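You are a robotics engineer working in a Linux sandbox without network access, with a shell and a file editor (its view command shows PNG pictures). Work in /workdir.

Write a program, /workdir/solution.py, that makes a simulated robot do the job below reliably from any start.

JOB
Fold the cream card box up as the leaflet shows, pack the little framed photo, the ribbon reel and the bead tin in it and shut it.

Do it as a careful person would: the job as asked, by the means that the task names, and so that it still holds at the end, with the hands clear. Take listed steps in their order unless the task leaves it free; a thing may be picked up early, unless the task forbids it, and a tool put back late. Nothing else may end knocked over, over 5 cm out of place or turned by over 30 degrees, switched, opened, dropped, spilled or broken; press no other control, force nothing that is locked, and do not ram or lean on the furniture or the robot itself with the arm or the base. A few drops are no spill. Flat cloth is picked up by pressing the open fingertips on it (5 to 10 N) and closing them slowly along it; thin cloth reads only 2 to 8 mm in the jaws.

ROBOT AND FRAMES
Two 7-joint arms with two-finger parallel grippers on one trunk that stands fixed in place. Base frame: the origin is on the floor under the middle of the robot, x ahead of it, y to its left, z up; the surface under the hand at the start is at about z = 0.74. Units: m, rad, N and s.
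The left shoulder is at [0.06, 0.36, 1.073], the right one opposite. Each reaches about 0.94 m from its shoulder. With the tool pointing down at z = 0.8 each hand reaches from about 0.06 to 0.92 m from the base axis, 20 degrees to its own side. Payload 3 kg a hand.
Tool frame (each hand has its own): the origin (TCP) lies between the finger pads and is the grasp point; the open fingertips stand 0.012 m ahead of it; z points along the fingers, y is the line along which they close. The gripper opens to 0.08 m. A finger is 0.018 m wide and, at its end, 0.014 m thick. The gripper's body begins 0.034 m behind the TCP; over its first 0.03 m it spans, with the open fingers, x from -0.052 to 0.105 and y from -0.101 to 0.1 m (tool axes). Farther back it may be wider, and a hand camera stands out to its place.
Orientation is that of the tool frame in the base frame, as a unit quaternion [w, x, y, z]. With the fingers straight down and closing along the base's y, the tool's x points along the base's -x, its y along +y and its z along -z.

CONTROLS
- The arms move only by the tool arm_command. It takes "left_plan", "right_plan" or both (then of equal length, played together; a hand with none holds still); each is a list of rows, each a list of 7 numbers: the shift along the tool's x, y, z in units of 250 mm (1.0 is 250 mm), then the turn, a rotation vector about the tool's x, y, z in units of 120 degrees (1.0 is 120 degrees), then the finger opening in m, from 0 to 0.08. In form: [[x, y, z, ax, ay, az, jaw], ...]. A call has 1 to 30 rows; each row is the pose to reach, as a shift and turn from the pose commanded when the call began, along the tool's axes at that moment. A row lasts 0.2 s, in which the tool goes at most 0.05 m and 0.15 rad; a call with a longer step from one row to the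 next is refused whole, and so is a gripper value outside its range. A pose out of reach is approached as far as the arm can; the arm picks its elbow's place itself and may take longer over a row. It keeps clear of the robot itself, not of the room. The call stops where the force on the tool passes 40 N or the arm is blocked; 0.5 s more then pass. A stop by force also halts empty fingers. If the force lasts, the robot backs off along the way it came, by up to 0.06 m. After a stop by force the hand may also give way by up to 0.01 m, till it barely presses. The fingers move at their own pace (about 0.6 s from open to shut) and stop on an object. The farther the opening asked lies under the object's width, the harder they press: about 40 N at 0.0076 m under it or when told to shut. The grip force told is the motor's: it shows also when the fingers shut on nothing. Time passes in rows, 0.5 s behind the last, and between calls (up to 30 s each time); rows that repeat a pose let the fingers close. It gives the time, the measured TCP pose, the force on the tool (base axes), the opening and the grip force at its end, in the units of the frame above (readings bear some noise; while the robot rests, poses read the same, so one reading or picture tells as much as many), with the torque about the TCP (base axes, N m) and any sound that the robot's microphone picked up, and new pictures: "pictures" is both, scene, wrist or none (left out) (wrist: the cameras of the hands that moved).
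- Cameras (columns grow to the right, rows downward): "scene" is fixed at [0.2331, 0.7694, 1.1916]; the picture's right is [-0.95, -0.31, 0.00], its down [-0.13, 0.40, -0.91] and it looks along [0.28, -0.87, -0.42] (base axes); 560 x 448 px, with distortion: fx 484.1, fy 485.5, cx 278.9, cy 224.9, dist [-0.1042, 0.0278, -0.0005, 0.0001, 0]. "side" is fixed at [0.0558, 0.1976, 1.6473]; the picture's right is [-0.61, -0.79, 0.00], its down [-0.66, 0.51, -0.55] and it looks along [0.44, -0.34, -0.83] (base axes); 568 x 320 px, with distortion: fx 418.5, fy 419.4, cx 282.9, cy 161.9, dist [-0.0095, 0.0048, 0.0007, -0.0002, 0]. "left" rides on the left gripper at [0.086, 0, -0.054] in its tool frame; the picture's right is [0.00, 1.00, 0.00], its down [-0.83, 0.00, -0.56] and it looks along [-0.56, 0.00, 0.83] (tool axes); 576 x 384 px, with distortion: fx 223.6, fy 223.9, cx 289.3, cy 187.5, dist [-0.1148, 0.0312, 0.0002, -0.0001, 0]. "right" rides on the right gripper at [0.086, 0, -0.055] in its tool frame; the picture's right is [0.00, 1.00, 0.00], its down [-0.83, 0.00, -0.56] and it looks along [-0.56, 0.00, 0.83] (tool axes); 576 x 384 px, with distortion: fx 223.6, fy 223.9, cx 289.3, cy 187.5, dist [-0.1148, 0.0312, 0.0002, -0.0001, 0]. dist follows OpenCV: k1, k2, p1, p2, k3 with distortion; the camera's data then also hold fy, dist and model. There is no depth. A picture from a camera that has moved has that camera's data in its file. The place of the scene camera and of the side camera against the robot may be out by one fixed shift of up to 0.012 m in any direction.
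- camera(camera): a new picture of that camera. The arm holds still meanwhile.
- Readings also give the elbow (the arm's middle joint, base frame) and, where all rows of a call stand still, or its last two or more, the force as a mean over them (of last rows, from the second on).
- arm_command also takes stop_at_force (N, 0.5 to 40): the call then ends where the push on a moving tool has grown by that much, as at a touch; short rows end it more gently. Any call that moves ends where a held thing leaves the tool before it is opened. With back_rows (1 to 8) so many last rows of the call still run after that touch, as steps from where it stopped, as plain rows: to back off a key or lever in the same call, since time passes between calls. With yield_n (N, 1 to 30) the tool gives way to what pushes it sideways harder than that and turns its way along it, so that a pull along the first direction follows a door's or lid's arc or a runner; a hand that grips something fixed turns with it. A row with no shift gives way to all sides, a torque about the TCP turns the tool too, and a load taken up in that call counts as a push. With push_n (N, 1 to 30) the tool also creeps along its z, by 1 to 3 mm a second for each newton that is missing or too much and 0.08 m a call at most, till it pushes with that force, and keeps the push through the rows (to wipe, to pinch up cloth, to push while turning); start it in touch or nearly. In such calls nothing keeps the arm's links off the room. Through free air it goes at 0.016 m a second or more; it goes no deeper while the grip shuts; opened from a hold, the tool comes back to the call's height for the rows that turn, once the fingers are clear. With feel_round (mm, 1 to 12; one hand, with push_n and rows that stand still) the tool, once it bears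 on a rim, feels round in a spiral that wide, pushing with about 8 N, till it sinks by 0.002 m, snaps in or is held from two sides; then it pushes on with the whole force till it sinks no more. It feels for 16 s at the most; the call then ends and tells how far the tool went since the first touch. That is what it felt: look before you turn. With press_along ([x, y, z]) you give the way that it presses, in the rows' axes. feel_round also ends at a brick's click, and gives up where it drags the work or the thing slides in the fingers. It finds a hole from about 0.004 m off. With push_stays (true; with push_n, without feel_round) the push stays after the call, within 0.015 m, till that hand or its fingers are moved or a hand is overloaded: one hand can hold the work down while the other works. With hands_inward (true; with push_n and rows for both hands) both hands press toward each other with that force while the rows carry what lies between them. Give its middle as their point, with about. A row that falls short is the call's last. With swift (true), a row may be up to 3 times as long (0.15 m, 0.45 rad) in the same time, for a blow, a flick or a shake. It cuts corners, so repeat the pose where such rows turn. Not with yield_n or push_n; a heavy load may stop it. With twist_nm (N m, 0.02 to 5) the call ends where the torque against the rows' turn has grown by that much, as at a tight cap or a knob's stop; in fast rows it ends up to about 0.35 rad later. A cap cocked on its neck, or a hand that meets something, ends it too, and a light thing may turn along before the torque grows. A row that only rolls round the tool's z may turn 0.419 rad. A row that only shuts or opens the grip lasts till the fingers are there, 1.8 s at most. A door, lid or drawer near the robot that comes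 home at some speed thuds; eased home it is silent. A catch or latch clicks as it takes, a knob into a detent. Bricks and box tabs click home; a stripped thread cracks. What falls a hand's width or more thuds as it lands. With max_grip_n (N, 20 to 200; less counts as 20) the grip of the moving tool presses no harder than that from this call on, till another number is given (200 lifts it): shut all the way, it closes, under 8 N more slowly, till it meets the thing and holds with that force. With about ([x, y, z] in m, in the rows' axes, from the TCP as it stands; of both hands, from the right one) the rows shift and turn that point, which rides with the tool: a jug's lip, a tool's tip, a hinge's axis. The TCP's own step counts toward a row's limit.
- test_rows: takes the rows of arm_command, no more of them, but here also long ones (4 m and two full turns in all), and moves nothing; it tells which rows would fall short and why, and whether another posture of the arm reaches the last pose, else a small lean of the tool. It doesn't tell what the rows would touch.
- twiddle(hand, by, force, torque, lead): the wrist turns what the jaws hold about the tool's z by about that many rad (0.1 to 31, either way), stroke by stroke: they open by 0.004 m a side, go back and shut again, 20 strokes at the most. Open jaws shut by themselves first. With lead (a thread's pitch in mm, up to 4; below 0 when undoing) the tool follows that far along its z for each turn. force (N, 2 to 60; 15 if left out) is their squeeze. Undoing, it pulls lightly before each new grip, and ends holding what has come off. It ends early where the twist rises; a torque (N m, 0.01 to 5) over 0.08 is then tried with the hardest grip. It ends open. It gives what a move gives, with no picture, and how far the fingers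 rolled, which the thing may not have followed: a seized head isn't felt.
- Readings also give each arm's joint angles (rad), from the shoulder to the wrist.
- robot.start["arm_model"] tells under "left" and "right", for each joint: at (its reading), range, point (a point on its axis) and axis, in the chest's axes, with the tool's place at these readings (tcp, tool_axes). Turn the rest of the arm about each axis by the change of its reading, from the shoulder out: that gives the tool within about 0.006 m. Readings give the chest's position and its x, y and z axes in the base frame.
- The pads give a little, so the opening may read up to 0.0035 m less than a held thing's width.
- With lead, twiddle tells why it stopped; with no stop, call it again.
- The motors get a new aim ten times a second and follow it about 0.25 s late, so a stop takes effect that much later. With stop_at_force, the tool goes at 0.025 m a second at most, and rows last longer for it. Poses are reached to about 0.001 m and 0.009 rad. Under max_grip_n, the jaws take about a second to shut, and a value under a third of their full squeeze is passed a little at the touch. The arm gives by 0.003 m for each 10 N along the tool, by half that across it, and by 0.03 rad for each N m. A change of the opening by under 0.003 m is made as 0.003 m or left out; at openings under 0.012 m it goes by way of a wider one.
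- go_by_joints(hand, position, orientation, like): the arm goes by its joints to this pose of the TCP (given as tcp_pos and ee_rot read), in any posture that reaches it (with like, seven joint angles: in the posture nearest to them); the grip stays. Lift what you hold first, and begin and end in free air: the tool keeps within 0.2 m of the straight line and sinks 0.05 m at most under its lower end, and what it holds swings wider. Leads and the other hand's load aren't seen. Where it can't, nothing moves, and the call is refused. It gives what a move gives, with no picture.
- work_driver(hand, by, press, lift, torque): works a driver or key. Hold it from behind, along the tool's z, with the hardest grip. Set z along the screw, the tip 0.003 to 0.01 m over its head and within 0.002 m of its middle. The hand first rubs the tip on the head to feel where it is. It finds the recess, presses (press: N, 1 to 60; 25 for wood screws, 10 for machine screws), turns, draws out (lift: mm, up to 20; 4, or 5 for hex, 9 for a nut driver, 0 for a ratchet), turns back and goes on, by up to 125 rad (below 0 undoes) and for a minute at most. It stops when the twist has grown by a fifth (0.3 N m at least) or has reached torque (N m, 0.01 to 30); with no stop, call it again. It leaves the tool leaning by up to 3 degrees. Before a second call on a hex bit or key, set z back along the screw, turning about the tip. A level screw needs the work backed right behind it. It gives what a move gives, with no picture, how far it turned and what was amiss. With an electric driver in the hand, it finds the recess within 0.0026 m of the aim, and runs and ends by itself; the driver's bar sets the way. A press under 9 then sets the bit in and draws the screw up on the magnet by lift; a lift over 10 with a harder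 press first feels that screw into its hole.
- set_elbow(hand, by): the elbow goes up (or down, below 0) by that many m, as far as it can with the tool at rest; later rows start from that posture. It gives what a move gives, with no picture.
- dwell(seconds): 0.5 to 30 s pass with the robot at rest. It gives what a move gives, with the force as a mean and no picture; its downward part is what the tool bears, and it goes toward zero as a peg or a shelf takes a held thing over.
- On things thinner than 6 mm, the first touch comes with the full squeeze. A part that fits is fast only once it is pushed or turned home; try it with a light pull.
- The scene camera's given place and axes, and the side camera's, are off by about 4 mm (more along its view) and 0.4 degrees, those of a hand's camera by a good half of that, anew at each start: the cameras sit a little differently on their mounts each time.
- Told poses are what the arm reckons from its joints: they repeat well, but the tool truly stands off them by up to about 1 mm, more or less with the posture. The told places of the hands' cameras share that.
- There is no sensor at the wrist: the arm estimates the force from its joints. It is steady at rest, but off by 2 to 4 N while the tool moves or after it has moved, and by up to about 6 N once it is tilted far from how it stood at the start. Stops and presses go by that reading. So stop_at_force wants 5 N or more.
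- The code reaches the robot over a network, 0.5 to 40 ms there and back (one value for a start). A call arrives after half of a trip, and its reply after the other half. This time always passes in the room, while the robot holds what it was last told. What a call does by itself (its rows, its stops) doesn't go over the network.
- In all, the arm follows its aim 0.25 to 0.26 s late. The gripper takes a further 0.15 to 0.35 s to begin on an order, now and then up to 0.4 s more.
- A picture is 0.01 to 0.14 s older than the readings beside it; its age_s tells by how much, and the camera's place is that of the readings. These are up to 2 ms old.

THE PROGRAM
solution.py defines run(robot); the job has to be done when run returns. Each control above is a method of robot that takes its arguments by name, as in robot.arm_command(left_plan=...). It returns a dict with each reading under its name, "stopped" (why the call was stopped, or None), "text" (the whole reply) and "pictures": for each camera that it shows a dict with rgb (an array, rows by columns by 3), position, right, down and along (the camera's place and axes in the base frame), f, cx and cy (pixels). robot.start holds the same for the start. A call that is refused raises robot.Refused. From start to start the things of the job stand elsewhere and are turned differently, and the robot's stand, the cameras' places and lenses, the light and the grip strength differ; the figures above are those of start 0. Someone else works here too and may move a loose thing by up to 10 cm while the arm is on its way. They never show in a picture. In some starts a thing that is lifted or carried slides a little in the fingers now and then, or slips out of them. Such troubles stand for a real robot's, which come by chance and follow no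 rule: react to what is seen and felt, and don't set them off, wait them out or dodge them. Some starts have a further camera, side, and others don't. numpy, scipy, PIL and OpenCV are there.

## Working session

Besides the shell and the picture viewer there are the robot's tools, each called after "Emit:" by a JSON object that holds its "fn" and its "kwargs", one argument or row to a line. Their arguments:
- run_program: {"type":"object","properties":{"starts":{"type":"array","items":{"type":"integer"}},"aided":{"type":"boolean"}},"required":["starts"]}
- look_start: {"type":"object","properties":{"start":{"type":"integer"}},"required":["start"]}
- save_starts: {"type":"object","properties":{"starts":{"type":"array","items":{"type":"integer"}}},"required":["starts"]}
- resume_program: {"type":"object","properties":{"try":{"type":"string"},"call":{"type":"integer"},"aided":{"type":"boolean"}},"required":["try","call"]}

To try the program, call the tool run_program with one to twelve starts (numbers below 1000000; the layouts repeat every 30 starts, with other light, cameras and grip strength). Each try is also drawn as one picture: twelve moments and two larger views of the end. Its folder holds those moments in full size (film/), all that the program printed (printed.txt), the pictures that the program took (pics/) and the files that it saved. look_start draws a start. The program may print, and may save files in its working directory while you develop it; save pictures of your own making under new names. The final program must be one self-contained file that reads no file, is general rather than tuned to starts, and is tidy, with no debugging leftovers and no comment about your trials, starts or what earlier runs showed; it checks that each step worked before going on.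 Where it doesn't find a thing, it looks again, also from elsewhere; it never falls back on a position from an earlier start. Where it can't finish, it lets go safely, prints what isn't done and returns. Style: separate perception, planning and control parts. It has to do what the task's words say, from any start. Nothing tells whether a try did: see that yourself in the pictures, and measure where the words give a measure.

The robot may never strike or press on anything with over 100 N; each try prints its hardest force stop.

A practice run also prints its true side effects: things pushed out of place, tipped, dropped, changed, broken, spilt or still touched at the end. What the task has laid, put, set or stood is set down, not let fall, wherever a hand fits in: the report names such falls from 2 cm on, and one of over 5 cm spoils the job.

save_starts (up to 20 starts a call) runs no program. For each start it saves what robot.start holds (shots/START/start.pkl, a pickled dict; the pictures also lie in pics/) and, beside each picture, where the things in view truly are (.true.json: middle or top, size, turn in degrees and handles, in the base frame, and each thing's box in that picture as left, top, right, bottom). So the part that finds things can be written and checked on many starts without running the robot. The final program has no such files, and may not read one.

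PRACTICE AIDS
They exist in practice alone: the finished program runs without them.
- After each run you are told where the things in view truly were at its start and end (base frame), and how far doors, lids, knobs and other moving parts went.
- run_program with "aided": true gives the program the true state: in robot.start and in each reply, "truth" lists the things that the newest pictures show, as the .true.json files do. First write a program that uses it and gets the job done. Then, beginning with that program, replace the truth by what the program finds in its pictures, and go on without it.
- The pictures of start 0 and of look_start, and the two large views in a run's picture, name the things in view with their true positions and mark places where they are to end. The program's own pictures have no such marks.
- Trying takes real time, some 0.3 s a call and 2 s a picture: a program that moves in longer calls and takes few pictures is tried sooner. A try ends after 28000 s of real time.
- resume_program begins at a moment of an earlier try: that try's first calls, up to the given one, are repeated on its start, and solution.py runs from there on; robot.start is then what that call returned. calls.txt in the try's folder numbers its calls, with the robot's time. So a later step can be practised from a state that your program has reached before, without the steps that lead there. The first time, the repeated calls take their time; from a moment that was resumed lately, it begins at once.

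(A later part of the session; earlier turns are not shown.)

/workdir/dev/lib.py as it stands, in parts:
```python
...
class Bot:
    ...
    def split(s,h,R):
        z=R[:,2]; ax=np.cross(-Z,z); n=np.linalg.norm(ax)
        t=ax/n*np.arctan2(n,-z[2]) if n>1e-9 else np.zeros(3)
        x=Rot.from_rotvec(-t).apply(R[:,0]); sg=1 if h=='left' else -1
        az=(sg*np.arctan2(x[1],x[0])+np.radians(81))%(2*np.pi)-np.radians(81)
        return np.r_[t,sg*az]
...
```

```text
truly, at the end (base frame, m): cream card box middle [0.571, 0.045, 0.741], turned 180.0 degrees; little framed photo middle [0.604, 0.061, 0.751], turned 180.0 degrees; cream card box inside top [0.571, 0.043, 0.743], turned 180.0 degrees; ribbon reel middle [0.548, 0.009, 0.752], turned -94.0 degrees; bead tin middle [0.535, 0.073, 0.752], turned -91.0 degrees; cream card box wall top middle [0.571, 0.118, 0.787], turned to 88.4 degrees (shut 90.0, open 0.0); cream card box front wall middle [0.571, 0.122, 0.764], turned to 89.3 degrees (shut 90.0, open 0.0); cream card box inner wall middle [0.571, 0.114, 0.765], turned to 90.7 degrees (shut 90.0, open 0.0); cream card box lid flap middle [0.571, 0.11, 0.764], turned to 85.3 degrees (shut 90.0, open 0.0); cream card box left front ear middle [0.629, 0.118, 0.764], turned to 89.6 degrees (shut 90.0, open 0.0); cream card box right front ear middle [0.513, 0.118, 0.764], turned to 89.6 degrees (shut 90.0, open 0.0); cream card box back wall middle [0.571, -0.033, 0.764], turned to 87.3 degrees (shut 90.0, open 0.0); cream card box left back ear middle [0.632, -0.029, 0.764], turned to 89.4 degrees (shut 90.0, open 0.0); cream card box right back ear middle [0.509, -0.029, 0.764], turned to 89.5 degrees (shut 90.0, open 0.0); cream card box lid middle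 [0.571, 0.038, 0.784], turned to 94.3 degrees (shut 90.0, open 0.0); cream card box left lid wing middle [0.652, 0.04, 0.767], turned to 92.3 degrees (shut 90.0, open 0.0)
truly, parts that move: cream card box right lid wing turns from 90 (shut) to 0 (open) degrees: 0 at the start, 0 to 158.6 on the way, 93.5 at the end; cream card box right back ear turns from 90 (shut) to 0 (open) degrees: 0 at the start, -23.9 to 157.8 on the way, 89.5 at the end; cream card box lid turns from 90 (shut) to 0 (open) degrees: 0 at the start, -0.7 to 94.3 on the way, 94.3 at the end; cream card box back wall turns from 90 (shut) to 0 (open) degrees: -0 at the start, -0.4 to 90.6 on the way, 87.3 at the end; cream card box right side turns from 90 (shut) to 0 (open) degrees: 0 at the start, 0 to 144.6 on the way, 89.4 at the end; cream card box lid flap turns from 90 (shut) to 0 (open) degrees: 0 at the start, 0 to 101 on the way, 85.3 at the end; cream card box inner wall turns from 90 (shut) to 0 (open) degrees: 0 at the start, 0 to 103.8 on the way, 90.7 at the end; cream card box left lid wing turns from 90 (shut) to 0 (open) degrees: 0 at the start, 0 to 156.4 on the way, 92.3 at the end
Looking for the box: the arms would touch each other or the wall.
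The box is folded, packed and shut.

start 3026: the program ran to its end; ended at 1012 s after 488 calls; force stops 1, the hardest at 40 N; side effects: none; picture: runs/103_start3026/film.png
truly, at the start (base frame, m): cream card box middle [0.716, 0.087, 0.741], turned -172.0 degrees; little framed photo middle [0.741, 0.344, 0.748], turned -96.0 degrees; cream card box inside top [0.716, 0.085, 0.743], turned -172.0 degrees; ribbon reel middle [0.625, 0.359, 0.749], turned -87.0 degrees; bead tin middle [0.704, -0.29, 0.749], turned -76.0 degrees; cream card box right lid wing middle [0.644, -0.121, 0.741], turned to 0.0 degrees (shut 90.0, open 0.0); cream card box right front ear middle [0.594, 0.173, 0.741], turned to -0.0 degrees (shut 90.0, open 0.0); cream card box right back ear middle [0.621, -0.026, 0.741], turned to 0.0 degrees (shut 90.0, open 0.0); cream card box lid middle [0.742, -0.105, 0.741], turned to 0.0 degrees (shut 90.0, open 0.0); cream card box inner wall middle [0.696, 0.236, 0.741], turned to 0.0 degrees (shut 90.0, open 0.0); cream card box lid flap middle [0.754, -0.194, 0.741], turned to 0.0 degrees (shut 90.0, open 0.0); cream card box wall top middle [0.699, 0.211, 0.741], turned to -0.0 degrees (shut 90.0, open 0.0); cream card box front wall middle [0.703, 0.185, 0.741], turned to -0.0 degrees (shut 90.0, open 0.0); cream card box back wall middle [0.729, -0.012, 0.741], turned to -0.0 degrees (shut 90.0, open 0.0); cream card box right side middle [0.608, 0.072, 0.741], turned to 0.0 degrees (shut 90.0, open 0.0); cream card box left lid wing middle [0.841, -0.094, 0.741], turned to 0.0 degrees (shut 90.0, open 0.0)
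truly, at the end (base frame, m): cream card box middle [0.561, 0.064, 0.741], turned -179.0 degrees; little framed photo middle [0.593, 0.083, 0.751], turned -179.0 degrees; cream card box inside top [0.561, 0.063, 0.743], turned -179.0 degrees; ribbon reel middle [0.538, 0.029, 0.752], turned -115.0 degrees; bead tin middle [0.525, 0.093, 0.752], turned -90.0 degrees; cream card box wall top middle [0.56, 0.138, 0.787], turned to 87.8 degrees (shut 90.0, open 0.0); cream card box front wall middle [0.56, 0.141, 0.764], turned to 89.3 degrees (shut 90.0, open 0.0); cream card box inner wall middle [0.56, 0.134, 0.765], turned to 91.3 degrees (shut 90.0, open 0.0); cream card box lid flap middle [0.56, 0.13, 0.766], turned to 85.9 degrees (shut 90.0, open 0.0); cream card box left front ear middle [0.618, 0.139, 0.764], turned to 89.6 degrees (shut 90.0, open 0.0); cream card box right front ear middle [0.502, 0.137, 0.764], turned to 89.6 degrees (shut 90.0, open 0.0); cream card box back wall middle [0.563, -0.013, 0.764], turned to 87.3 degrees (shut 90.0, open 0.0); cream card box left back ear middle [0.624, -0.008, 0.764], turned to 89.4 degrees (shut 90.0, open 0.0); cream card box lid middle [0.562, 0.057, 0.785], turned to 93.7 degrees (shut 90.0, open 0.0); cream card box left lid wing middle [0.643, 0.061, 0.768], turned to 93.1 degrees (shut 90.0, open 0.0); cream card box right lid wing middle [0.48, 0.058, 0.768], turned to 93.4 degrees (shut 90.0, open 0.0)
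truly, parts that move: cream card box right lid wing turns from 90 (shut) to 0 (open) degrees: 0 at the start, 0 to 157.7 on the way, 93.4 at the end; cream card box right front ear turns from 90 (shut) to 0 (open) degrees: -0 at the start, -27.5 to 151.9 on the way, 89.6 at the end; cream card box right back ear turns from 90 (shut) to 0 (open) degrees: 0 at the start, -27.5 to 155.1 on the way, 89.4 at the end; cream card box lid turns from 90 (shut) to 0 (open) degrees: 0 at the start, -0.7 to 93.7 on the way, 93.7 at the end; cream card box inner wall turns from 90 (shut) to 0 (open) degrees: 0 at the start, 0 to 108.7 on the way, 91.3 at the end; cream card box lid flap turns from 90 (shut) to 0 (open) degrees: 0 at the start, 0 to 102.4 on the way, 85.9 at the end; cream card box wall top turns from 90 (shut) to 0 (open) degrees: -0 at the start, -0.1 to 97.5 on the way, 87.8 at the end; cream card box front wall turns from 90 (shut) to 0 (open) degrees: -0 at the start, -0.1 to 90.8 on the way, 89.3 at the end
Looking for the box: the arms would touch each other or the wall.
The box is folded, packed and shut.

start 3027: the program ran to its end; ended at 938 s after 478 calls; force stops 0; side effects: none; picture: runs/103_start3027/film.png
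truly, at the start (base frame, m): cream card box middle [0.471, -0.179, 0.741], turned -18.0 degrees; little framed photo middle [0.597, 0.177, 0.748], turned -64.0 degrees; cream card box inside top [0.472, -0.177, 0.743], turned -18.0 degrees; ribbon reel middle [0.48, 0.178, 0.749], turned -83.0 degrees; bead tin middle [0.553, -0.449, 0.749], turned -67.0 degrees; cream card box wall top middle [0.432, -0.298, 0.741], turned to -0.0 degrees (shut 90.0, open 0.0); cream card box front wall middle [0.44, -0.273, 0.741], turned to -0.0 degrees (shut 90.0, open 0.0); cream card box inner wall middle [0.424, -0.322, 0.741], turned to 0.0 degrees (shut 90.0, open 0.0); cream card box right front ear middle [0.543, -0.31, 0.741], turned to -0.0 degrees (shut 90.0, open 0.0); cream card box lid flap middle [0.56, 0.089, 0.741], turned to 0.0 degrees (shut 90.0, open 0.0); cream card box right side middle [0.575, -0.213, 0.741], turned to 0.0 degrees (shut 90.0, open 0.0); cream card box left front ear middle [0.336, -0.242, 0.741], turned to -0.0 degrees (shut 90.0, open 0.0); cream card box left side middle [0.368, -0.145, 0.741], turned to 0.0 degrees (shut 90.0, open 0.0); cream card box right lid wing middle [0.627, -0.024, 0.741], turned to 0.0 degrees (shut 90.0, open 0.0); cream card box lid middle [0.532, 0.004, 0.741], turned to 0.0 degrees (shut 90.0, open 0.0); cream card box back wall middle [0.502, -0.085, 0.741], turned to -0.0 degrees (shut 90.0, open 0.0)
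truly, at the end (base frame, m): cream card box middle [0.485, -0.062, 0.741], turned -1.0 degrees; cream card box inside top [0.486, -0.06, 0.743], turned -1.0 degrees; ribbon reel middle [0.51, -0.023, 0.752], turned -107.0 degrees; bead tin middle [0.52, -0.086, 0.752], turned -92.0 degrees; cream card box wall top middle [0.484, -0.135, 0.787], turned to 85.1 degrees (shut 90.0, open 0.0); cream card box front wall middle [0.484, -0.139, 0.764], turned to 89.4 degrees (shut 90.0, open 0.0); cream card box inner wall middle [0.484, -0.132, 0.765], turned to 94.0 degrees (shut 90.0, open 0.0); cream card box lid flap middle [0.484, -0.127, 0.764], turned to 85.4 degrees (shut 90.0, open 0.0); cream card box left front ear middle [0.425, -0.134, 0.764], turned to 89.6 degrees (shut 90.0, open 0.0); cream card box right front ear middle [0.542, -0.137, 0.764], turned to 89.6 degrees (shut 90.0, open 0.0); cream card box back wall middle [0.487, 0.016, 0.764], turned to 87.3 degrees (shut 90.0, open 0.0); cream card box right back ear middle [0.549, 0.01, 0.764], turned to 89.5 degrees (shut 90.0, open 0.0); cream card box left back ear middle [0.426, 0.013, 0.764], turned to 89.5 degrees (shut 90.0, open 0.0); cream card box lid middle [0.486, -0.055, 0.785], turned to 94.2 degrees (shut 90.0, open 0.0); cream card box left lid wing middle [0.405, -0.055, 0.767], turned to 93.6 degrees (shut 90.0, open 0.0); cream card box right lid wing middle [0.567, -0.059, 0.767], turned to 93.2 degrees (shut 90.0, open 0.0)
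truly, parts that move: cream card box wall top turns from 90 (shut) to 0 (open) degrees: -0 at the start, -0.3 to 90.3 on the way, 85.1 at the end; cream card box front wall turns from 90 (shut) to 0 (open) degrees: -0 at the start, -0.1 to 90.7 on the way, 89.4 at the end; cream card box inner wall turns from 90 (shut) to 0 (open) degrees: 0 at the start, 0 to 125.3 on the way, 94 at the end; cream card box right front ear turns from 90 (shut) to 0 (open) degrees: -0 at the start, -27.7 to 152.8 on the way, 89.6 at the end; cream card box lid flap turns from 90 (shut) to 0 (open) degrees: 0 at the start, 0 to 100.3 on the way, 85.4 at the end; cream card box right side turns from 90 (shut) to 0 (open) degrees: 0 at the start, 0 to 146 on the way, 89.4 at the end; cream card box left front ear turns from 90 (shut) to 0 (open) degrees: -0 at the start, -23.8 to 159.9 on the way, 89.6 at the end; cream card box left side turns from 90 (shut) to 0 (open) degrees: 0 at the start, 0 to 144.6 on the way, 89.4 at the end
The box is folded, packed and shut.

start 3028: the program ran to its end; ended at 947 s after 465 calls; force stops 0; side effects: none; picture: runs/103_start3028/film.png
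truly, at the start (base frame, m): cream card box middle [0.567, 0.0, 0.741], turned -173.0 degrees; little framed photo middle [0.612, 0.251, 0.748], turned -79.0 degrees; cream card box inside top [0.568, -0.002, 0.743], turned -173.0 degrees; ribbon reel middle [0.484, 0.223, 0.749], turned -106.0 degrees; bead tin middle [0.511, -0.396, 0.749], turned -103.0 degrees; cream card box inner wall middle [0.549, 0.149, 0.741], turned to 0.0 degrees (shut 90.0, open 0.0); cream card box wall top middle [0.552, 0.124, 0.741], turned to -0.0 degrees (shut 90.0, open 0.0); cream card box front wall middle [0.555, 0.098, 0.741], turned to -0.0 degrees (shut 90.0, open 0.0); cream card box right front ear middle [0.447, 0.087, 0.741], turned to -0.0 degrees (shut 90.0, open 0.0); cream card box left front ear middle [0.663, 0.114, 0.741], turned to -0.0 degrees (shut 90.0, open 0.0); cream card box right side middle [0.459, -0.014, 0.741], turned to 0.0 degrees (shut 90.0, open 0.0); cream card box right lid wing middle [0.493, -0.207, 0.741], turned to 0.0 degrees (shut 90.0, open 0.0); cream card box left side middle [0.676, 0.013, 0.741], turned to 0.0 degrees (shut 90.0, open 0.0); cream card box lid middle [0.591, -0.192, 0.741], turned to 0.0 degrees (shut 90.0, open 0.0); cream card box lid flap middle [0.603, -0.281, 0.741], turned to 0.0 degrees (shut 90.0, open 0.0); cream card box right back ear middle [0.472, -0.112, 0.741], turned to 0.0 degrees (shut 90.0, open 0.0)
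truly, at the end (base frame, m): cream card box middle [0.481, 0.065, 0.741], turned -178.0 degrees; little framed photo middle [0.514, 0.079, 0.751], turned -179.0 degrees; cream card box inside top [0.481, 0.063, 0.743], turned -178.0 degrees; ribbon reel middle [0.459, 0.027, 0.752], turned -132.0 degrees; bead tin middle [0.444, 0.089, 0.752], turned -88.0 degrees; cream card box wall top middle [0.479, 0.138, 0.787], turned to 88.4 degrees (shut 90.0, open 0.0); cream card box front wall middle [0.479, 0.141, 0.764], turned to 89.3 degrees (shut 90.0, open 0.0); cream card box inner wall middle [0.479, 0.134, 0.765], turned to 90.7 degrees (shut 90.0, open 0.0); cream card box lid flap middle [0.479, 0.13, 0.762], turned to 84.6 degrees (shut 90.0, open 0.0); cream card box left front ear middle [0.537, 0.14, 0.764], turned to 89.6 degrees (shut 90.0, open 0.0); cream card box right front ear middle [0.421, 0.136, 0.764], turned to 89.6 degrees (shut 90.0, open 0.0); cream card box back wall middle [0.483, -0.013, 0.764], turned to 87.4 degrees (shut 90.0, open 0.0); cream card box right back ear middle [0.422, -0.011, 0.764], turned to 89.4 degrees (shut 90.0, open 0.0); cream card box left back ear middle [0.544, -0.007, 0.764], turned to 89.4 degrees (shut 90.0, open 0.0); cream card box lid middle [0.481, 0.058, 0.784], turned to 95.0 degrees (shut 90.0, open 0.0); cream card box left lid wing middle [0.562, 0.062, 0.766], turned to 93.5 degrees (shut 90.0, open 0.0)
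truly, parts that move: cream card box inner wall turns from 90 (shut) to 0 (open) degrees: 0 at the start, 0 to 102 on the way, 90.7 at the end; cream card box wall top turns from 90 (shut) to 0 (open) degrees: -0 at the start, -0.2 to 97.4 on the way, 88.4 at the end; cream card box front wall turns from 90 (shut) to 0 (open) degrees: -0 at the start, -0.1 to 90.7 on the way, 89.3 at the end; cream card box right front ear turns from 90 (shut) to 0 (open) degrees: -0 at the start, -27.7 to 156.9 on the way, 89.6 at the end; cream card box left front ear turns from 90 (shut) to 0 (open) degrees: -0 at the start, -24.6 to 155.9 on the way, 89.6 at the end; cream card box right side turns from 90 (shut) to 0 (open) degrees: 0 at the start, 0 to 146 on the way, 89.6 at the end; cream card box right lid wing turns from 90 (shut) to 0 (open) degrees: 0 at the start, 0 to 158.5 on the way, 93.6 at the end; cream card box left side turns from 90 (shut) to 0 (open) degrees: 0 at the start, 0 to 144.9 on the way, 89.7 at the end
The box is folded, packed and shut.

start 3029: the program ran to its end; ended at 910 s after 447 calls; force stops 1, the hardest at 40 N; side effects: none; picture: runs/103_start3029/film.png
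truly, at the start (base frame, m): cream card box middle [0.565, -0.057, 0.741], turned -178.0 degrees; little framed photo middle [0.652, 0.184, 0.748], turned -81.0 degrees; cream card box inside top [0.565, -0.059, 0.743], turned -178.0 degrees; ribbon reel middle [0.543, 0.192, 0.749], turned -81.0 degrees; bead tin middle [0.596, -0.421, 0.749], turned -76.0 degrees; cream card box lid middle [0.573, -0.25, 0.741], turned to 0.0 degrees (shut 90.0, open 0.0); cream card box back wall middle [0.569, -0.156, 0.741], turned to -0.0 degrees (shut 90.0, open 0.0); cream card box right lid wing middle [0.474, -0.257, 0.741], turned to 0.0 degrees (shut 90.0, open 0.0); cream card box lid flap middle [0.577, -0.34, 0.741], turned to 0.0 degrees (shut 90.0, open 0.0); cream card box right back ear middle [0.46, -0.16, 0.741], turned to 0.0 degrees (shut 90.0, open 0.0); cream card box left lid wing middle [0.672, -0.249, 0.741], turned to 0.0 degrees (shut 90.0, open 0.0); cream card box left back ear middle [0.678, -0.151, 0.741], turned to 0.0 degrees (shut 90.0, open 0.0); cream card box inner wall middle [0.559, 0.093, 0.741], turned to 0.0 degrees (shut 90.0, open 0.0); cream card box wall top middle [0.56, 0.068, 0.741], turned to -0.0 degrees (shut 90.0, open 0.0); cream card box right front ear middle [0.452, 0.04, 0.741], turned to -0.0 degrees (shut 90.0, open 0.0); cream card box right side middle [0.456, -0.062, 0.741], turned to 0.0 degrees (shut 90.0, open 0.0)
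truly, at the end (base frame, m): cream card box middle [0.5, 0.003, 0.741], turned -179.0 degrees; little framed photo middle [0.533, 0.022, 0.751], turned -179.0 degrees; cream card box inside top [0.501, 0.002, 0.743], turned -179.0 degrees; ribbon reel middle [0.478, -0.033, 0.752], turned -106.0 degrees; bead tin middle [0.464, 0.031, 0.752], turned -89.0 degrees; cream card box wall top middle [0.499, 0.077, 0.787], turned to 88.8 degrees (shut 90.0, open 0.0); cream card box front wall middle [0.499, 0.08, 0.764], turned to 89.3 degrees (shut 90.0, open 0.0); cream card box inner wall middle [0.499, 0.073, 0.764], turned to 90.3 degrees (shut 90.0, open 0.0); cream card box lid flap middle [0.499, 0.069, 0.763], turned to 84.7 degrees (shut 90.0, open 0.0); cream card box left front ear middle [0.557, 0.078, 0.764], turned to 89.6 degrees (shut 90.0, open 0.0); cream card box right front ear middle [0.441, 0.075, 0.764], turned to 89.6 degrees (shut 90.0, open 0.0); cream card box back wall middle [0.502, -0.074, 0.764], turned to 87.4 degrees (shut 90.0, open 0.0); cream card box left back ear middle [0.564, -0.068, 0.764], turned to 89.4 degrees (shut 90.0, open 0.0); cream card box right back ear middle [0.441, -0.072, 0.764], turned to 89.4 degrees (shut 90.0, open 0.0); cream card box lid middle [0.501, -0.004, 0.784], turned to 94.9 degrees (shut 90.0, open 0.0); cream card box left lid wing middle [0.582, 0.001, 0.766], turned to 93.2 degrees (shut 90.0, open 0.0)
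truly, parts that move: cream card box lid turns from 90 (shut) to 0 (open) degrees: 0 at the start, -0.7 to 94.9 on the way, 94.9 at the end; cream card box back wall turns from 90 (shut) to 0 (open) degrees: -0 at the start, -0.3 to 90.6 on the way, 87.4 at the end; cream card box right lid wing turns from 90 (shut) to 0 (open) degrees: 0 at the start, 0 to 156.3 on the way, 92.4 at the end; cream card box lid flap turns from 90 (shut) to 0 (open) degrees: 0 at the start, 0 to 101.6 on the way, 84.7 at the end; cream card box right back ear turns from 90 (shut) to 0 (open) degrees: 0 at the start, -26.1 to 154.5 on the way, 89.4 at the end; cream card box left lid wing turns from 90 (shut) to 0 (open) degrees: 0 at the start, 0 to 157.8 on the way, 93.2 at the end; cream card box left back ear turns from 90 (shut) to 0 (open) degrees: 0 at the start, -27 to 155.2 on the way, 89.4 at the end; cream card box inner wall turns from 90 (shut) to 0 (open) degrees: 0 at the start, 0 to 99.1 on the way, 90.3 at the end
The box is folded, packed and shut.

start 3011: the program ran to its end; ended at 1021 s after 505 calls; force stops 0; side effects: none; picture: runs/103_start3011/film.png
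truly, at the start (base frame, m): cream card box middle [0.474, 0.035, 0.741], turned -170.0 degrees; little framed photo middle [0.575, 0.297, 0.748], turned -83.0 degrees; cream card box inside top [0.474, 0.034, 0.743], turned -170.0 degrees; ribbon reel middle [0.399, 0.306, 0.749], turned -79.0 degrees; bead tin middle [0.478, -0.336, 0.749], turned -67.0 degrees; cream card box lid middle [0.507, -0.155, 0.741], turned to 0.0 degrees (shut 90.0, open 0.0); cream card box back wall middle [0.491, -0.063, 0.741], turned to -0.0 degrees (shut 90.0, open 0.0); cream card box inner wall middle [0.448, 0.184, 0.741], turned to 0.0 degrees (shut 90.0, open 0.0); cream card box left lid wing middle [0.605, -0.141, 0.741], turned to 0.0 degrees (shut 90.0, open 0.0); cream card box left back ear middle [0.598, -0.044, 0.741], turned to 0.0 degrees (shut 90.0, open 0.0); cream card box wall top middle [0.453, 0.159, 0.741], turned to -0.0 degrees (shut 90.0, open 0.0); cream card box left front ear middle [0.564, 0.154, 0.741], turned to -0.0 degrees (shut 90.0, open 0.0); cream card box right lid wing middle [0.41, -0.175, 0.741], turned to 0.0 degrees (shut 90.0, open 0.0); cream card box lid flap middle [0.522, -0.243, 0.741], turned to 0.0 degrees (shut 90.0, open 0.0); cream card box right back ear middle [0.383, -0.081, 0.741], turned to 0.0 degrees (shut 90.0, open 0.0); cream card box front wall middle [0.457, 0.133, 0.741], turned to -0.0 degrees (shut 90.0, open 0.0)
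truly, at the end (base frame, m): cream card box middle [0.5, 0.025, 0.741], turned 180.0 degrees; little framed photo middle [0.533, 0.042, 0.751], turned 179.0 degrees; cream card box inside top [0.5, 0.023, 0.743], turned 180.0 degrees; ribbon reel middle [0.476, -0.012, 0.752], turned -101.0 degrees; bead tin middle [0.463, 0.052, 0.752], turned -90.0 degrees; cream card box wall top middle [0.5, 0.099, 0.787], turned to 82.5 degrees (shut 90.0, open 0.0); cream card box front wall middle [0.5, 0.102, 0.764], turned to 89.4 degrees (shut 90.0, open 0.0); cream card box inner wall middle [0.5, 0.095, 0.765], turned to 96.5 degrees (shut 90.0, open 0.0); cream card box lid flap middle [0.5, 0.09, 0.766], turned to 86.0 degrees (shut 90.0, open 0.0); cream card box left front ear middle [0.558, 0.098, 0.764], turned to 89.6 degrees (shut 90.0, open 0.0); cream card box right front ear middle [0.442, 0.099, 0.764], turned to 89.6 degrees (shut 90.0, open 0.0); cream card box back wall middle [0.5, -0.053, 0.764], turned to 87.3 degrees (shut 90.0, open 0.0); cream card box left back ear middle [0.561, -0.049, 0.764], turned to 89.4 degrees (shut 90.0, open 0.0); cream card box right back ear middle [0.438, -0.048, 0.764], turned to 89.6 degrees (shut 90.0, open 0.0); cream card box lid middle [0.5, 0.018, 0.785], turned to 93.6 degrees (shut 90.0, open 0.0); cream card box left lid wing middle [0.581, 0.02, 0.768], turned to 92.8 degrees (shut 90.0, open 0.0)
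truly, parts that move: cream card box lid turns from 90 (shut) to 0 (open) degrees: 0 at the start, -0.7 to 93.6 on the way, 93.6 at the end; cream card box back wall turns from 90 (shut) to 0 (open) degrees: -0 at the start, -0.3 to 90.6 on the way, 87.3 at the end; cream card box inner wall turns from 90 (shut) to 0 (open) degrees: 0 at the start, 0 to 129.7 on the way, 96.5 at the end; cream card box left lid wing turns from 90 (shut) to 0 (open) degrees: 0 at the start, 0 to 157 on the way, 92.8 at the end; cream card box left back ear turns from 90 (shut) to 0 (open) degrees: 0 at the start, -27.9 to 153.5 on the way, 89.4 at the end; cream card box wall top turns from 90 (shut) to 0 (open) degrees: -0 at the start, -0.2 to 90.3 on the way, 82.5 at the end; cream card box left front ear turns from 90 (shut) to 0 (open) degrees: -0 at the start, -27.9 to 153.9 on the way, 89.6 at the end; cream card box right lid wing turns from 90 (shut) to 0 (open) degrees: 0 at the start, 0 to 157.2 on the way, 92.9 at the end
The box is folded, packed and shut.

start 3007: the program ran to its end; ended at 1139 s after 573 calls; force stops 0; side effects: none; picture: runs/103_start3007/film.png
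truly, at the start (base frame, m): cream card box middle [0.496, 0.051, 0.741], turned -169.0 degrees; little framed photo middle [0.597, 0.273, 0.748], turned -109.0 degrees; cream card box inside top [0.497, 0.049, 0.743], turned -169.0 degrees; ribbon reel middle [0.396, 0.273, 0.749], turned -64.0 degrees; bead tin middle [0.478, -0.349, 0.749], turned -82.0 degrees; cream card box lid middle [0.532, -0.139, 0.741], turned to 0.0 degrees (shut 90.0, open 0.0); cream card box right lid wing middle [0.435, -0.16, 0.741], turned to 0.0 degrees (shut 90.0, open 0.0); cream card box back wall middle [0.515, -0.047, 0.741], turned to -0.0 degrees (shut 90.0, open 0.0); cream card box inner wall middle [0.469, 0.199, 0.741], turned to 0.0 degrees (shut 90.0, open 0.0); cream card box lid flap middle [0.548, -0.227, 0.741], turned to 0.0 degrees (shut 90.0, open 0.0); cream card box right back ear middle [0.407, -0.066, 0.741], turned to 0.0 degrees (shut 90.0, open 0.0); gift box leaflet middle [0.748, -0.115, 0.873], turned -84.0 degrees; cream card box wall top middle [0.474, 0.174, 0.741], turned to -0.0 degrees (shut 90.0, open 0.0); cream card box left lid wing middle [0.63, -0.124, 0.741], turned to 0.0 degrees (shut 90.0, open 0.0); cream card box front wall middle [0.478, 0.149, 0.741], turned to -0.0 degrees (shut 90.0, open 0.0); cream card box left front ear middle [0.585, 0.171, 0.741], turned to -0.0 degrees (shut 90.0, open 0.0)
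truly, at the end (base frame, m): cream card box middle [0.412, 0.063, 0.741], turned 180.0 degrees; little framed photo middle [0.446, 0.081, 0.751], turned 179.0 degrees; cream card box inside top [0.412, 0.061, 0.743], turned 180.0 degrees; ribbon reel middle [0.387, 0.028, 0.752], turned -91.0 degrees; bead tin middle [0.377, 0.091, 0.752], turned -91.0 degrees; cream card box wall top middle [0.412, 0.137, 0.787], turned to 88.0 degrees (shut 90.0, open 0.0); cream card box front wall middle [0.412, 0.14, 0.764], turned to 89.3 degrees (shut 90.0, open 0.0); cream card box inner wall middle [0.412, 0.133, 0.765], turned to 91.1 degrees (shut 90.0, open 0.0); cream card box lid flap middle [0.412, 0.128, 0.767], turned to 86.2 degrees (shut 90.0, open 0.0); cream card box left front ear middle [0.471, 0.136, 0.764], turned to 89.6 degrees (shut 90.0, open 0.0); cream card box right front ear middle [0.354, 0.137, 0.764], turned to 89.6 degrees (shut 90.0, open 0.0); cream card box back wall middle [0.412, -0.015, 0.764], turned to 87.2 degrees (shut 90.0, open 0.0); cream card box left back ear middle [0.473, -0.011, 0.764], turned to 89.3 degrees (shut 90.0, open 0.0); cream card box right back ear middle [0.35, -0.01, 0.764], turned to 89.4 degrees (shut 90.0, open 0.0); cream card box lid middle [0.412, 0.056, 0.786], turned to 93.4 degrees (shut 90.0, open 0.0); cream card box left lid wing middle [0.493, 0.058, 0.769], turned to 93.6 degrees (shut 90.0, open 0.0)
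truly, parts that move: cream card box lid turns from 90 (shut) to 0 (open) degrees: 0 at the start, -0.7 to 93.4 on the way, 93.4 at the end; cream card box right lid wing turns from 90 (shut) to 0 (open) degrees: 0 at the start, 0 to 158.5 on the way, 93.8 at the end; cream card box back wall turns from 90 (shut) to 0 (open) degrees: -0 at the start, -0.4 to 90.6 on the way, 87.2 at the end; cream card box inner wall turns from 90 (shut) to 0 (open) degrees: 0 at the start, 0 to 108.7 on the way, 91.1 at the end; cream card box lid flap turns from 90 (shut) to 0 (open) degrees: 0 at the start, 0 to 101.6 on the way, 86.2 at the end; cream card box right back ear turns from 90 (shut) to 0 (open) degrees: 0 at the start, -39.2 to 153.6 on the way, 89.4 at the end; cream card box wall top turns from 90 (shut) to 0 (open) degrees: -0 at the start, -0.2 to 97.3 on the way, 88 at the end; cream card box left lid wing turns from 90 (shut) to 0 (open) degrees: 0 at the start, 0 to 158.1 on the way, 93.6 at the end
Trying to look at the box: the arms would touch each other or the wall.
The box is folded, packed and shut.
```

```bash
cd /workdir; python3 - <<'EOF'
import glob,cv2,numpy as np
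rows=[]
for s in (3022,3027,3007,3023):
    fs=sorted(glob.glob(f'runs/103_start{s}/pics/*.png'),key=lambda f:int(f.split('/')[-1].split('_')[0]))[-4:]
    rows.append(np.hstack([cv2.resize(cv2.imread(f),(480,320)) for f in fs]))
cv2.imwrite('out/a.png',np.vstack(rows))
EOF
head -5 runs/103_start3022/calls.txt | cut -c1-300
```

```text
1 5.2 s go_by_joints
2 9.7 s go_by_joints
3 10.4 s arm_command
4 10.4 s camera
5 10.5 s camera
```

View /workdir/out/a.png

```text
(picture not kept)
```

```bash
cd /workdir; cat dev/p/d_ctrl.py
```

```text
# ======================================================================================
# Control
# ======================================================================================

ELBOW_SWING = {'left': 30, 'right': 38}
EASY_JOINTS = vec(-0.9, 0.7, 1.3, 2.3, -1.0, 0.9, -0.7)


class Arm:
    """Kinematics of one arm (joints in rad), and balls that fill its links."""

    def __init__(self, model, chest, chest_axes):
        axes, chest = np.array(chest_axes).T, np.array(chest) * 1000
        self.rest, self.limits = np.array(model['at']), np.array(model['range'])
        self.points = np.array(model['point']) @ axes.T * 1000 + chest
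        self.hinges = np.array(model['axis']) @ axes.T
        self.hinges /= np.linalg.norm(self.hinges, axis=1, keepdims=True)
        self.tcp, self.tool = axes @ model['tcp'] * 1000 + chest, axes @ np.array(model['tool_axes']).T
        shoulder, upper, elbow, wrist = self.points[[0, 2, 3, 5]]
        forward = self.hinges[4] * np.sign(self.hinges[4] @ (wrist - elbow))
        balls = [(2, upper, 65), (2, (shoulder + upper) / 2, 65), (5, wrist, 52), (5, (wrist + self.tcp - self.tool[:, 2] * 227) / 2, 47)]
        balls += [(3, elbow + self.hinges[3] * side, 58) for side in (-58, 0, 58)]
        balls += [(4, wrist + self.hinges[5] * side - forward * back, radius) for side, back, radius in (
            (82, 0, 50), (85, 60, 40), (80, 110, 35), (50, 160, 40), (0, 220, 60), (0, 280, 60))]
        balls += [(5, self.tcp - self.tool[:, 2] * back, 46) for back in (245, 207, 170)]
        hand = [(0, 0, -130, 45), (60, 0, -130, 28), (88, 0, -55, 22), (-35, 0, -66, 19)]
        hand += [(0, y, z, 32) for y in (-72, -36, 0, 36, 72) for z in (-62, -90)]
        balls += [(6, self.tcp + self.tool @ ball[:3], ball[3]) for ball in hand]
        self.links, self.middles, self.radii = (np.array(column) for column in zip(*balls))

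    def frames(self, joints):
        turns, shifts = [np.eye(3)], [np.zeros(3)]
        for turn, point in zip(Rotation.from_rotvec(self.hinges * (joints - self.rest)[:, None]).as_matrix(), self.points):
            shifts.append(shifts[-1] + turns[-1] @ (point - turn @ point))
            turns.append(turns[-1] @ turn)
        return np.array(turns[1:]), np.array(shifts[1:])

    def balls(self, joints):
        turns, shifts = self.frames(joints)
        return np.einsum('nij,nj->ni', turns[self.links], self.middles) + shifts[self.links]

    def linearised(self, joints):
        """The tool's place and axes, its Jacobian (m, rad), and the places of the joints."""
        turns, shifts = self.frames(joints)
        tcp, hinges = turns[6] @ self.tcp + shifts[6], np.einsum('nij,nj->ni', turns, self.hinges)
        points = np.einsum('nij,nj->ni', turns, self.points) + shifts
        return tcp, turns[6] @ self.tool, np.r_[np.cross(hinges, tcp - points).T / 1000, hinges.T], points

    def follow(self, joints, pose):
        """The joints after a short step to a pose by the least motion."""
        for _ in range(3):
            tcp, axes, jacobian, _ = self.linearised(joints)
            miss = np.r_[(pose.position - tcp) / 1000, Rotation.from_matrix(pose.axes @ axes.T).as_rotvec()]
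            joints = joints + jacobian.T @ np.linalg.solve(jacobian @ jacobian.T + 1e-5 * np.eye(6), miss)
        return joints

    def ease(self, joints):
        """1 or more in an easy posture, 0 at a joint's end or where the arm loses a way to move."""
        spare = min((joints - self.limits[:, 0]).min(), (self.limits[:, 1] - joints).min())
        return min(spare / 0.25, np.linalg.svd(self.linearised(joints)[2], compute_uv=False)[-1] / 0.1)

    def swing(self, joints):
        """How far the elbow is swung outward from straight up, about the line from shoulder to wrist."""
        shoulder, elbow, wrist = self.linearised(joints)[3][[0, 3, 5]]
        line = (wrist - shoulder) / np.linalg.norm(wrist - shoulder)
        up = Z - line * line[2]
        out = np.cross(up, line) * np.sign(shoulder[1])
        return np.degrees(np.arctan2((elbow - shoulder) @ out, (elbow - shoulder) @ up))

    def swung(self, joints, pose, swing):
        for _ in range(60):
            miss = swing - self.swing(joints)
            if abs(miss) < 0.5:
                break
            idle = np.linalg.svd(self.linearised(joints)[2])[2][-1]
            rate = (self.swing(joints + idle * 1e-3) - self.swing(joints)) / 1e-3
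            joints = self.follow(joints + idle * np.clip(miss / rate, -0.15, 0.15), pose)
        return joints


def turn_between(a, b):
    return Rotation.from_matrix(a.T @ b).as_rotvec()


def attitude(hand, axes):
    """Tool axes as a lean and a bearing of the camera; the bearing never passes the wrist's dead zone."""
    pivot = np.cross(-Z, axes[:, 2])
    lean = pivot / (np.linalg.norm(pivot) + 1e-12) * np.arctan2(np.linalg.norm(pivot), -axes[2, 2])
    x, y, _ = Rotation.from_rotvec(-lean).apply(axes[:, 0])
    side = 1 if hand == 'left' else -1
    return np.r_[np.degrees(lean), side * (wrap(side * np.degrees(np.arctan2(y, x)) - 99) + 99)]


def in_steps(hand, start, way, step, turn):
    rows = []
    for goal in way:
        a, b = attitude(hand, start.axes), attitude(hand, goal.axes)
        angle = 0.6 * np.linalg.norm((b - a)[:3]) + 0.75 * np.linalg.norm(b - a)
        count = int(max(np.linalg.norm(goal.position - start.position) / step, angle / turn) - 1e-6) + 1
        for t in np.arange(1, count + 1) / count:
            *lean, bearing = a + (b - a) * t
            axes = Rotation.from_rotvec(np.radians(lean)).as_matrix() @ tool(vec(*heading(bearing), 0))
            rows.append(Pose(start.position + (goal.position - start.position) * t, axes, goal.jaw))
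        start = goal
    return rows


class Hands:
    """Moves the two hands through poses, keeps the arms apart, and takes their cameras' pictures."""

    def __init__(self, robot):
        self.robot, self.state, self.clicks = robot, dict(robot.start), 0
        self.arms = {hand: Arm(self.state['arm_model'][hand], self.state['chest position'], self.state['chest axes'])
                     for hand in HANDS}
        self.aim = {hand: self.measured(hand) for hand in HANDS}
        self.cameras = {hand: Camera() for hand in HANDS}
        self.wall = -615.0                # how far to the right the room is known to be free

    def call(self, control, **arguments):
        try:
            reply = getattr(self.robot, control)(**arguments)
        except self.robot.Refused as refusal:
            raise Trouble(f'{control} was refused: {refusal}')
        self.state.update(reply)
        self.clicks += sum(line.count('click') for line in reply['text'].splitlines() if line.startswith('heard'))
        return reply

    def measured(self, hand):
        w, x, y, z = self.state[hand + '_ee_rot']
        return Pose(np.array(self.state[hand + '_tcp_pos']) * 1000, Rotation.from_quat((x, y, z, w)).as_matrix(),
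                    float(np.clip(self.state[hand + '_width'] * 1000, 0, OPEN)))

    def force(self, hand):
        return np.array(self.state[hand + '_contact_force'])

    def joints(self):
        return {hand: np.array(self.state[hand + '_joint angles']) for hand in HANDS}

    def gap(self, joints):
        left, right = (self.arms[hand].balls(joints[hand]) for hand in HANDS)
        radii = self.arms['left'].radii[:, None] + self.arms['right'].radii
        return (np.linalg.norm(left[:, None] - right, axis=2) - radii).min()

    def clearance(self, joints):
        """The least gap between the arms, or between the right arm and the wall less a margin."""
        arm = self.arms['right']
        return min(self.gap(joints), (arm.balls(joints['right'])[:, 1] - arm.radii).min() - self.wall - 12)

    def foresee(self, rows, joints):
        """The joints of both arms after each row."""
        course = []
        for poses in zip(*rows.values()):
            joints = {**joints, **{hand: self.arms[hand].follow(joints[hand], pose) for hand, pose in zip(rows, poses)}}
            course.append(joints)
        return course

    def flight(self, hand, joints):
        """The joints of both arms while one goes straight to these."""
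        now = self.joints()
        return [{**now, hand: now[hand] + (joints - now[hand]) * t} for t in np.linspace(0.1, 1, 10)]

    def check_apart(self, course):
        if min(map(self.clearance, course)) < min(-4.0, self.clearance(self.joints()) - 2):
            raise Trouble('the arms would touch each other or the wall')

    def plan(self, hand, rows):
        start = self.aim[hand]
        return [[*map(float, (row.position - start.position) @ start.axes / 250),
                 *map(float, np.degrees(turn_between(start.axes, row.axes)) / 120),
                 float(np.clip(row.jaw, 0, OPEN)) / 1000] for row in rows]

    def move_both(self, ways, step=45.0, turn=6.3, trim=False, touch=None, sliding=False, may_resume=True):
        """Plays a way of poses for one hand or each; a slow one is resumed once after a jolt, unless the other hand is pressing.

        With trim the way ends in free air, and what the hand is then off is allowed for in later moves.
        With touch it is given up at a push of so many newtons. With sliding, card may slip from the jaws."""
        rows = {hand: in_steps(hand, self.aim[hand], way, step, turn) for hand, way in ways.items()}
        count = max(map(len, rows.values()))
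        rows = {hand: way + way[-1:] * (count - len(way)) for hand, way in rows.items()}
        may_resume &= step <= 6 and not touch and all(np.linalg.norm(self.force(hand)) < 9 for hand in HANDS if hand not in ways)
        done = 0
        while done < count:
            end = done + 1
            while end < min(count, done + 30) and all(
                    np.linalg.norm(turn_between(self.aim[hand].axes, rows[hand][end].axes)) < 2 for hand in rows):
                end += 1
            part = {hand: way[done:end] for hand, way in rows.items()}
            self.check_apart(self.foresee(part, self.joints()))
            reply = self.call('arm_command', pictures='none', **({'stop_at_force': touch} if touch else {}),
                              **{hand + '_plan': self.plan(hand, way) for hand, way in part.items()})
            slip, jolt = (re.search(r'row (\d+) \((\w+).*' + why, reply['stopped'] or '') for why in ('held thing left', 'passed its limit'))
            short = False
            for hand, way in part.items():
                goal, now = way[-1], self.measured(hand)
                miss, twist = now.position - goal.position, turn_between(goal.axes, now.axes)
                if reply['stopped'] or hand + ' hand out of reach' in reply['text']:
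                    goal = now._replace(jaw=goal.jaw)
                    short |= np.linalg.norm(miss) > 6 or np.linalg.norm(twist) > 0.08
                elif trim and end == count:
                    share = max(0.4, 1 - 0.7 / (np.linalg.norm(miss) + 1e-6))
                    goal = Pose(goal.position + share * miss, goal.axes @ Rotation.from_rotvec(0.3 * twist).as_matrix(), goal.jaw)
                self.aim[hand] = goal
            if sliding and slip:
                end = done + int(slip[1])
            elif may_resume and jolt and jolt[2] in rows:
                rest = {hand: way[done + int(jolt[1]) - 1:] for hand, way in rows.items()}
                return self.move_both(rest, step, turn, trim, sliding=sliding, may_resume=False)
            elif reply['stopped'] or short:
                raise Trouble(reply['stopped'] or 'a pose is out of reach')
            done = end

    def move(self, hand, way, **options):
        self.move_both({hand: list(way)}, **options)

    def feel(self, hand, goal, force):
        """Goes slowly to a goal, but stops at a touch of this force; tells whether there was one."""
        try:
            self.move(hand, [goal], step=5, touch=force)
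        except Trouble:
            return True
        return False

    def grip(self, hand, jaw):
        """Opens or shuts the jaws where they are, and gives the width they come to."""
        self.move(hand, [self.aim[hand]._replace(jaw=jaw)] * 5, sliding=True)
        return self.measured(hand).jaw

    def wait(self, seconds):
        self.call('dwell', seconds=seconds)

    def posture(self, hand, pose, way):
        """The joints for a pose from which the way that follows is easy and clear of the other arm."""
        arm, usual = self.arms[hand], EASY_JOINTS
        for row in in_steps(hand, Pose(*arm.linearised(usual)[:2], 0), [pose], 120, 25):
            usual = arm.swung(arm.follow(usual, row), row, ELBOW_SWING[hand])
        rows, options = {hand: in_steps(hand, pose, [pose, *way], 45, 12)}, []
        for change in (0, 10, -10, 20, -20, 30, -30, -40, -50):
            joints = arm.swung(usual, pose, ELBOW_SWING[hand] + change)
            course = self.foresee(rows, {**self.joints(), hand: joints})
            score = min(1, *(arm.ease(j[hand]) for j in course), *((self.clearance(j) + 2) / 12 for j in course),
                        *((self.clearance(j) + 4) / 2 for j in self.flight(hand, joints)[2:]))
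            options.append((score - abs(change) / 300, joints))
            if score == 1:
                break
        return max(options, key=lambda option: option[0])[1]

    def fly(self, hand, goal, way=()):
        """Goes through free air by the joints, into a good posture for the way that follows."""
        joints = self.posture(hand, goal, way)
        if abs(joints - self.joints()[hand]).max() < 0.15:
            return
        self.check_apart(self.flight(hand, joints))
        x, y, z, w = Rotation.from_matrix(goal.axes).as_quat().tolist()
        reply = self.call('go_by_joints', hand=hand, position=(goal.position / 1000).tolist(), orientation=[w, x, y, z],
                          like=joints.tolist())
        self.aim[hand] = self.measured(hand)._replace(jaw=self.aim[hand].jaw)
        if reply['stopped']:
            raise Trouble(reply['stopped'])

    def solids(self, hand):
        """The two fingers and the gripper's body, each as the corners of a convex solid."""
        pose = self.measured(hand)
        finger = [(pose.jaw / 2 + y, z) for y, z in ((-2, 14), (15, 14), (-2, -14), (6, -40), (34, -34))]
        solids = [[(x, s * y, z) for x in (-12, 12) for y, z in finger] for s in (1, -1)]
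        solids.append(list(itertools.product((-33, 33), (-110, 110), (-33, -60))))
        return [np.array(solid) @ pose.axes.T + pose.position for solid in solids]

    def view(self, hand):
        other = HANDS[hand == 'left']
        picture = self.call('camera', camera=hand)['pictures'][hand]
        balls = zip(self.arms[other].balls(self.joints()[other]), self.arms[other].radii + 14)
        return View(picture, self.cameras[hand], self.solids(hand) + self.solids(other)[:2], balls)
```

```bash
cd /workdir; cmp solution.py dev/final_v2.py && echo same; grep -n "open(\|pickle\|truth\|imwrite\|\.save\|import " solution.py; echo; grep -n "#" solution.py | grep -v "=====\|-----"; echo; grep -n "print(" solution.py; grep -n -i "trial\|earlier run\|debug\|todo" solution.py
```

```text
same
6:import itertools
7:import re
8:from collections import namedtuple
9:from functools import partial
11:import cv2
12:import numpy as np
13:from scipy.ndimage import gaussian_filter1d, map_coordinates
14:from scipy.optimize import least_squares
15:from scipy.spatial.transform import Rotation

55:# The box and the things to pack
159:# width: across the jaws; seat: place in the box; colour: test on log(R/G) and log(B/G) against the table
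176:# Perception
179:# By brightness: how much higher log(R/G) is on the card than on the table, and how much it rises in shade
206:        self.error = np.zeros(7)          # turn and shift in its own axes; swelling of outlines in pixels
547:# Planning
551:TIP, FINGER, HALF_FINGER = 12.0, 13.0, 8.7       # tips ahead of the tool point; a finger's thickness; half its width
554:WRIST_RANGE = (325, 745)          # level distances from the shoulder at which the wrist moves freely
638:        self.felt = vec(0, 0)             # where the crease proved to be, by touch
762:# For folding each kind of panel: how far out and along the box the wrist stands, and how far out the hand reaches
869:# Control
984:        self.wall = -615.0                # how far to the right the room is known to be free
1143:# The job
1148:UNLOCKED = ((0, 20, 20), (45, 28, 24), (52, 56, 49), (51, 34, 75))      # what a roll may spring back to

168:def footprint(thing, margin=0.0):
403:    top = footprint(thing) * (REEL_LABEL / REEL.width if thing is REEL else 1)
433:            fill_hull(mask, view.project(on_table(footprint(thing, margin), pose, z)))
457:        loose |= self.draw([on_table(footprint(thing), pose) for thing, pose in places.items()], 22)
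803:    return [thing for thing, pose in places.items() if (room & table.draw([on_table(footprint(thing, 4), pose)])).any()]
836:    low = table.distance(table.taken | table.draw([on_table(footprint(t), p) for t, p in others.items()]))
856:    blocked = room | ~table.top | table.draw([on_table(footprint(t), p) for t, p in others.items()], 25)
862:        is_free = not (blocked & table.draw([on_table(footprint(thing, 12), place)])).any()
1252:                print(f'Looking for the box: {trouble}.')
1547:        x, y, _ = self.scene.box.local(on_table(footprint(thing), self.scene.places[thing])).T
1639:            print(f'Trying to {what}: {trouble}.')
1664:            print('The box is folded, packed and shut.')
1666:            print(f'Giving up: {trouble}. Not done: {", ".join(remaining)}.')
343:        trial = apply(v)
344:        return np.concatenate([outline_errors(view, trial, m) for view, m in zip(views, matches)])
```

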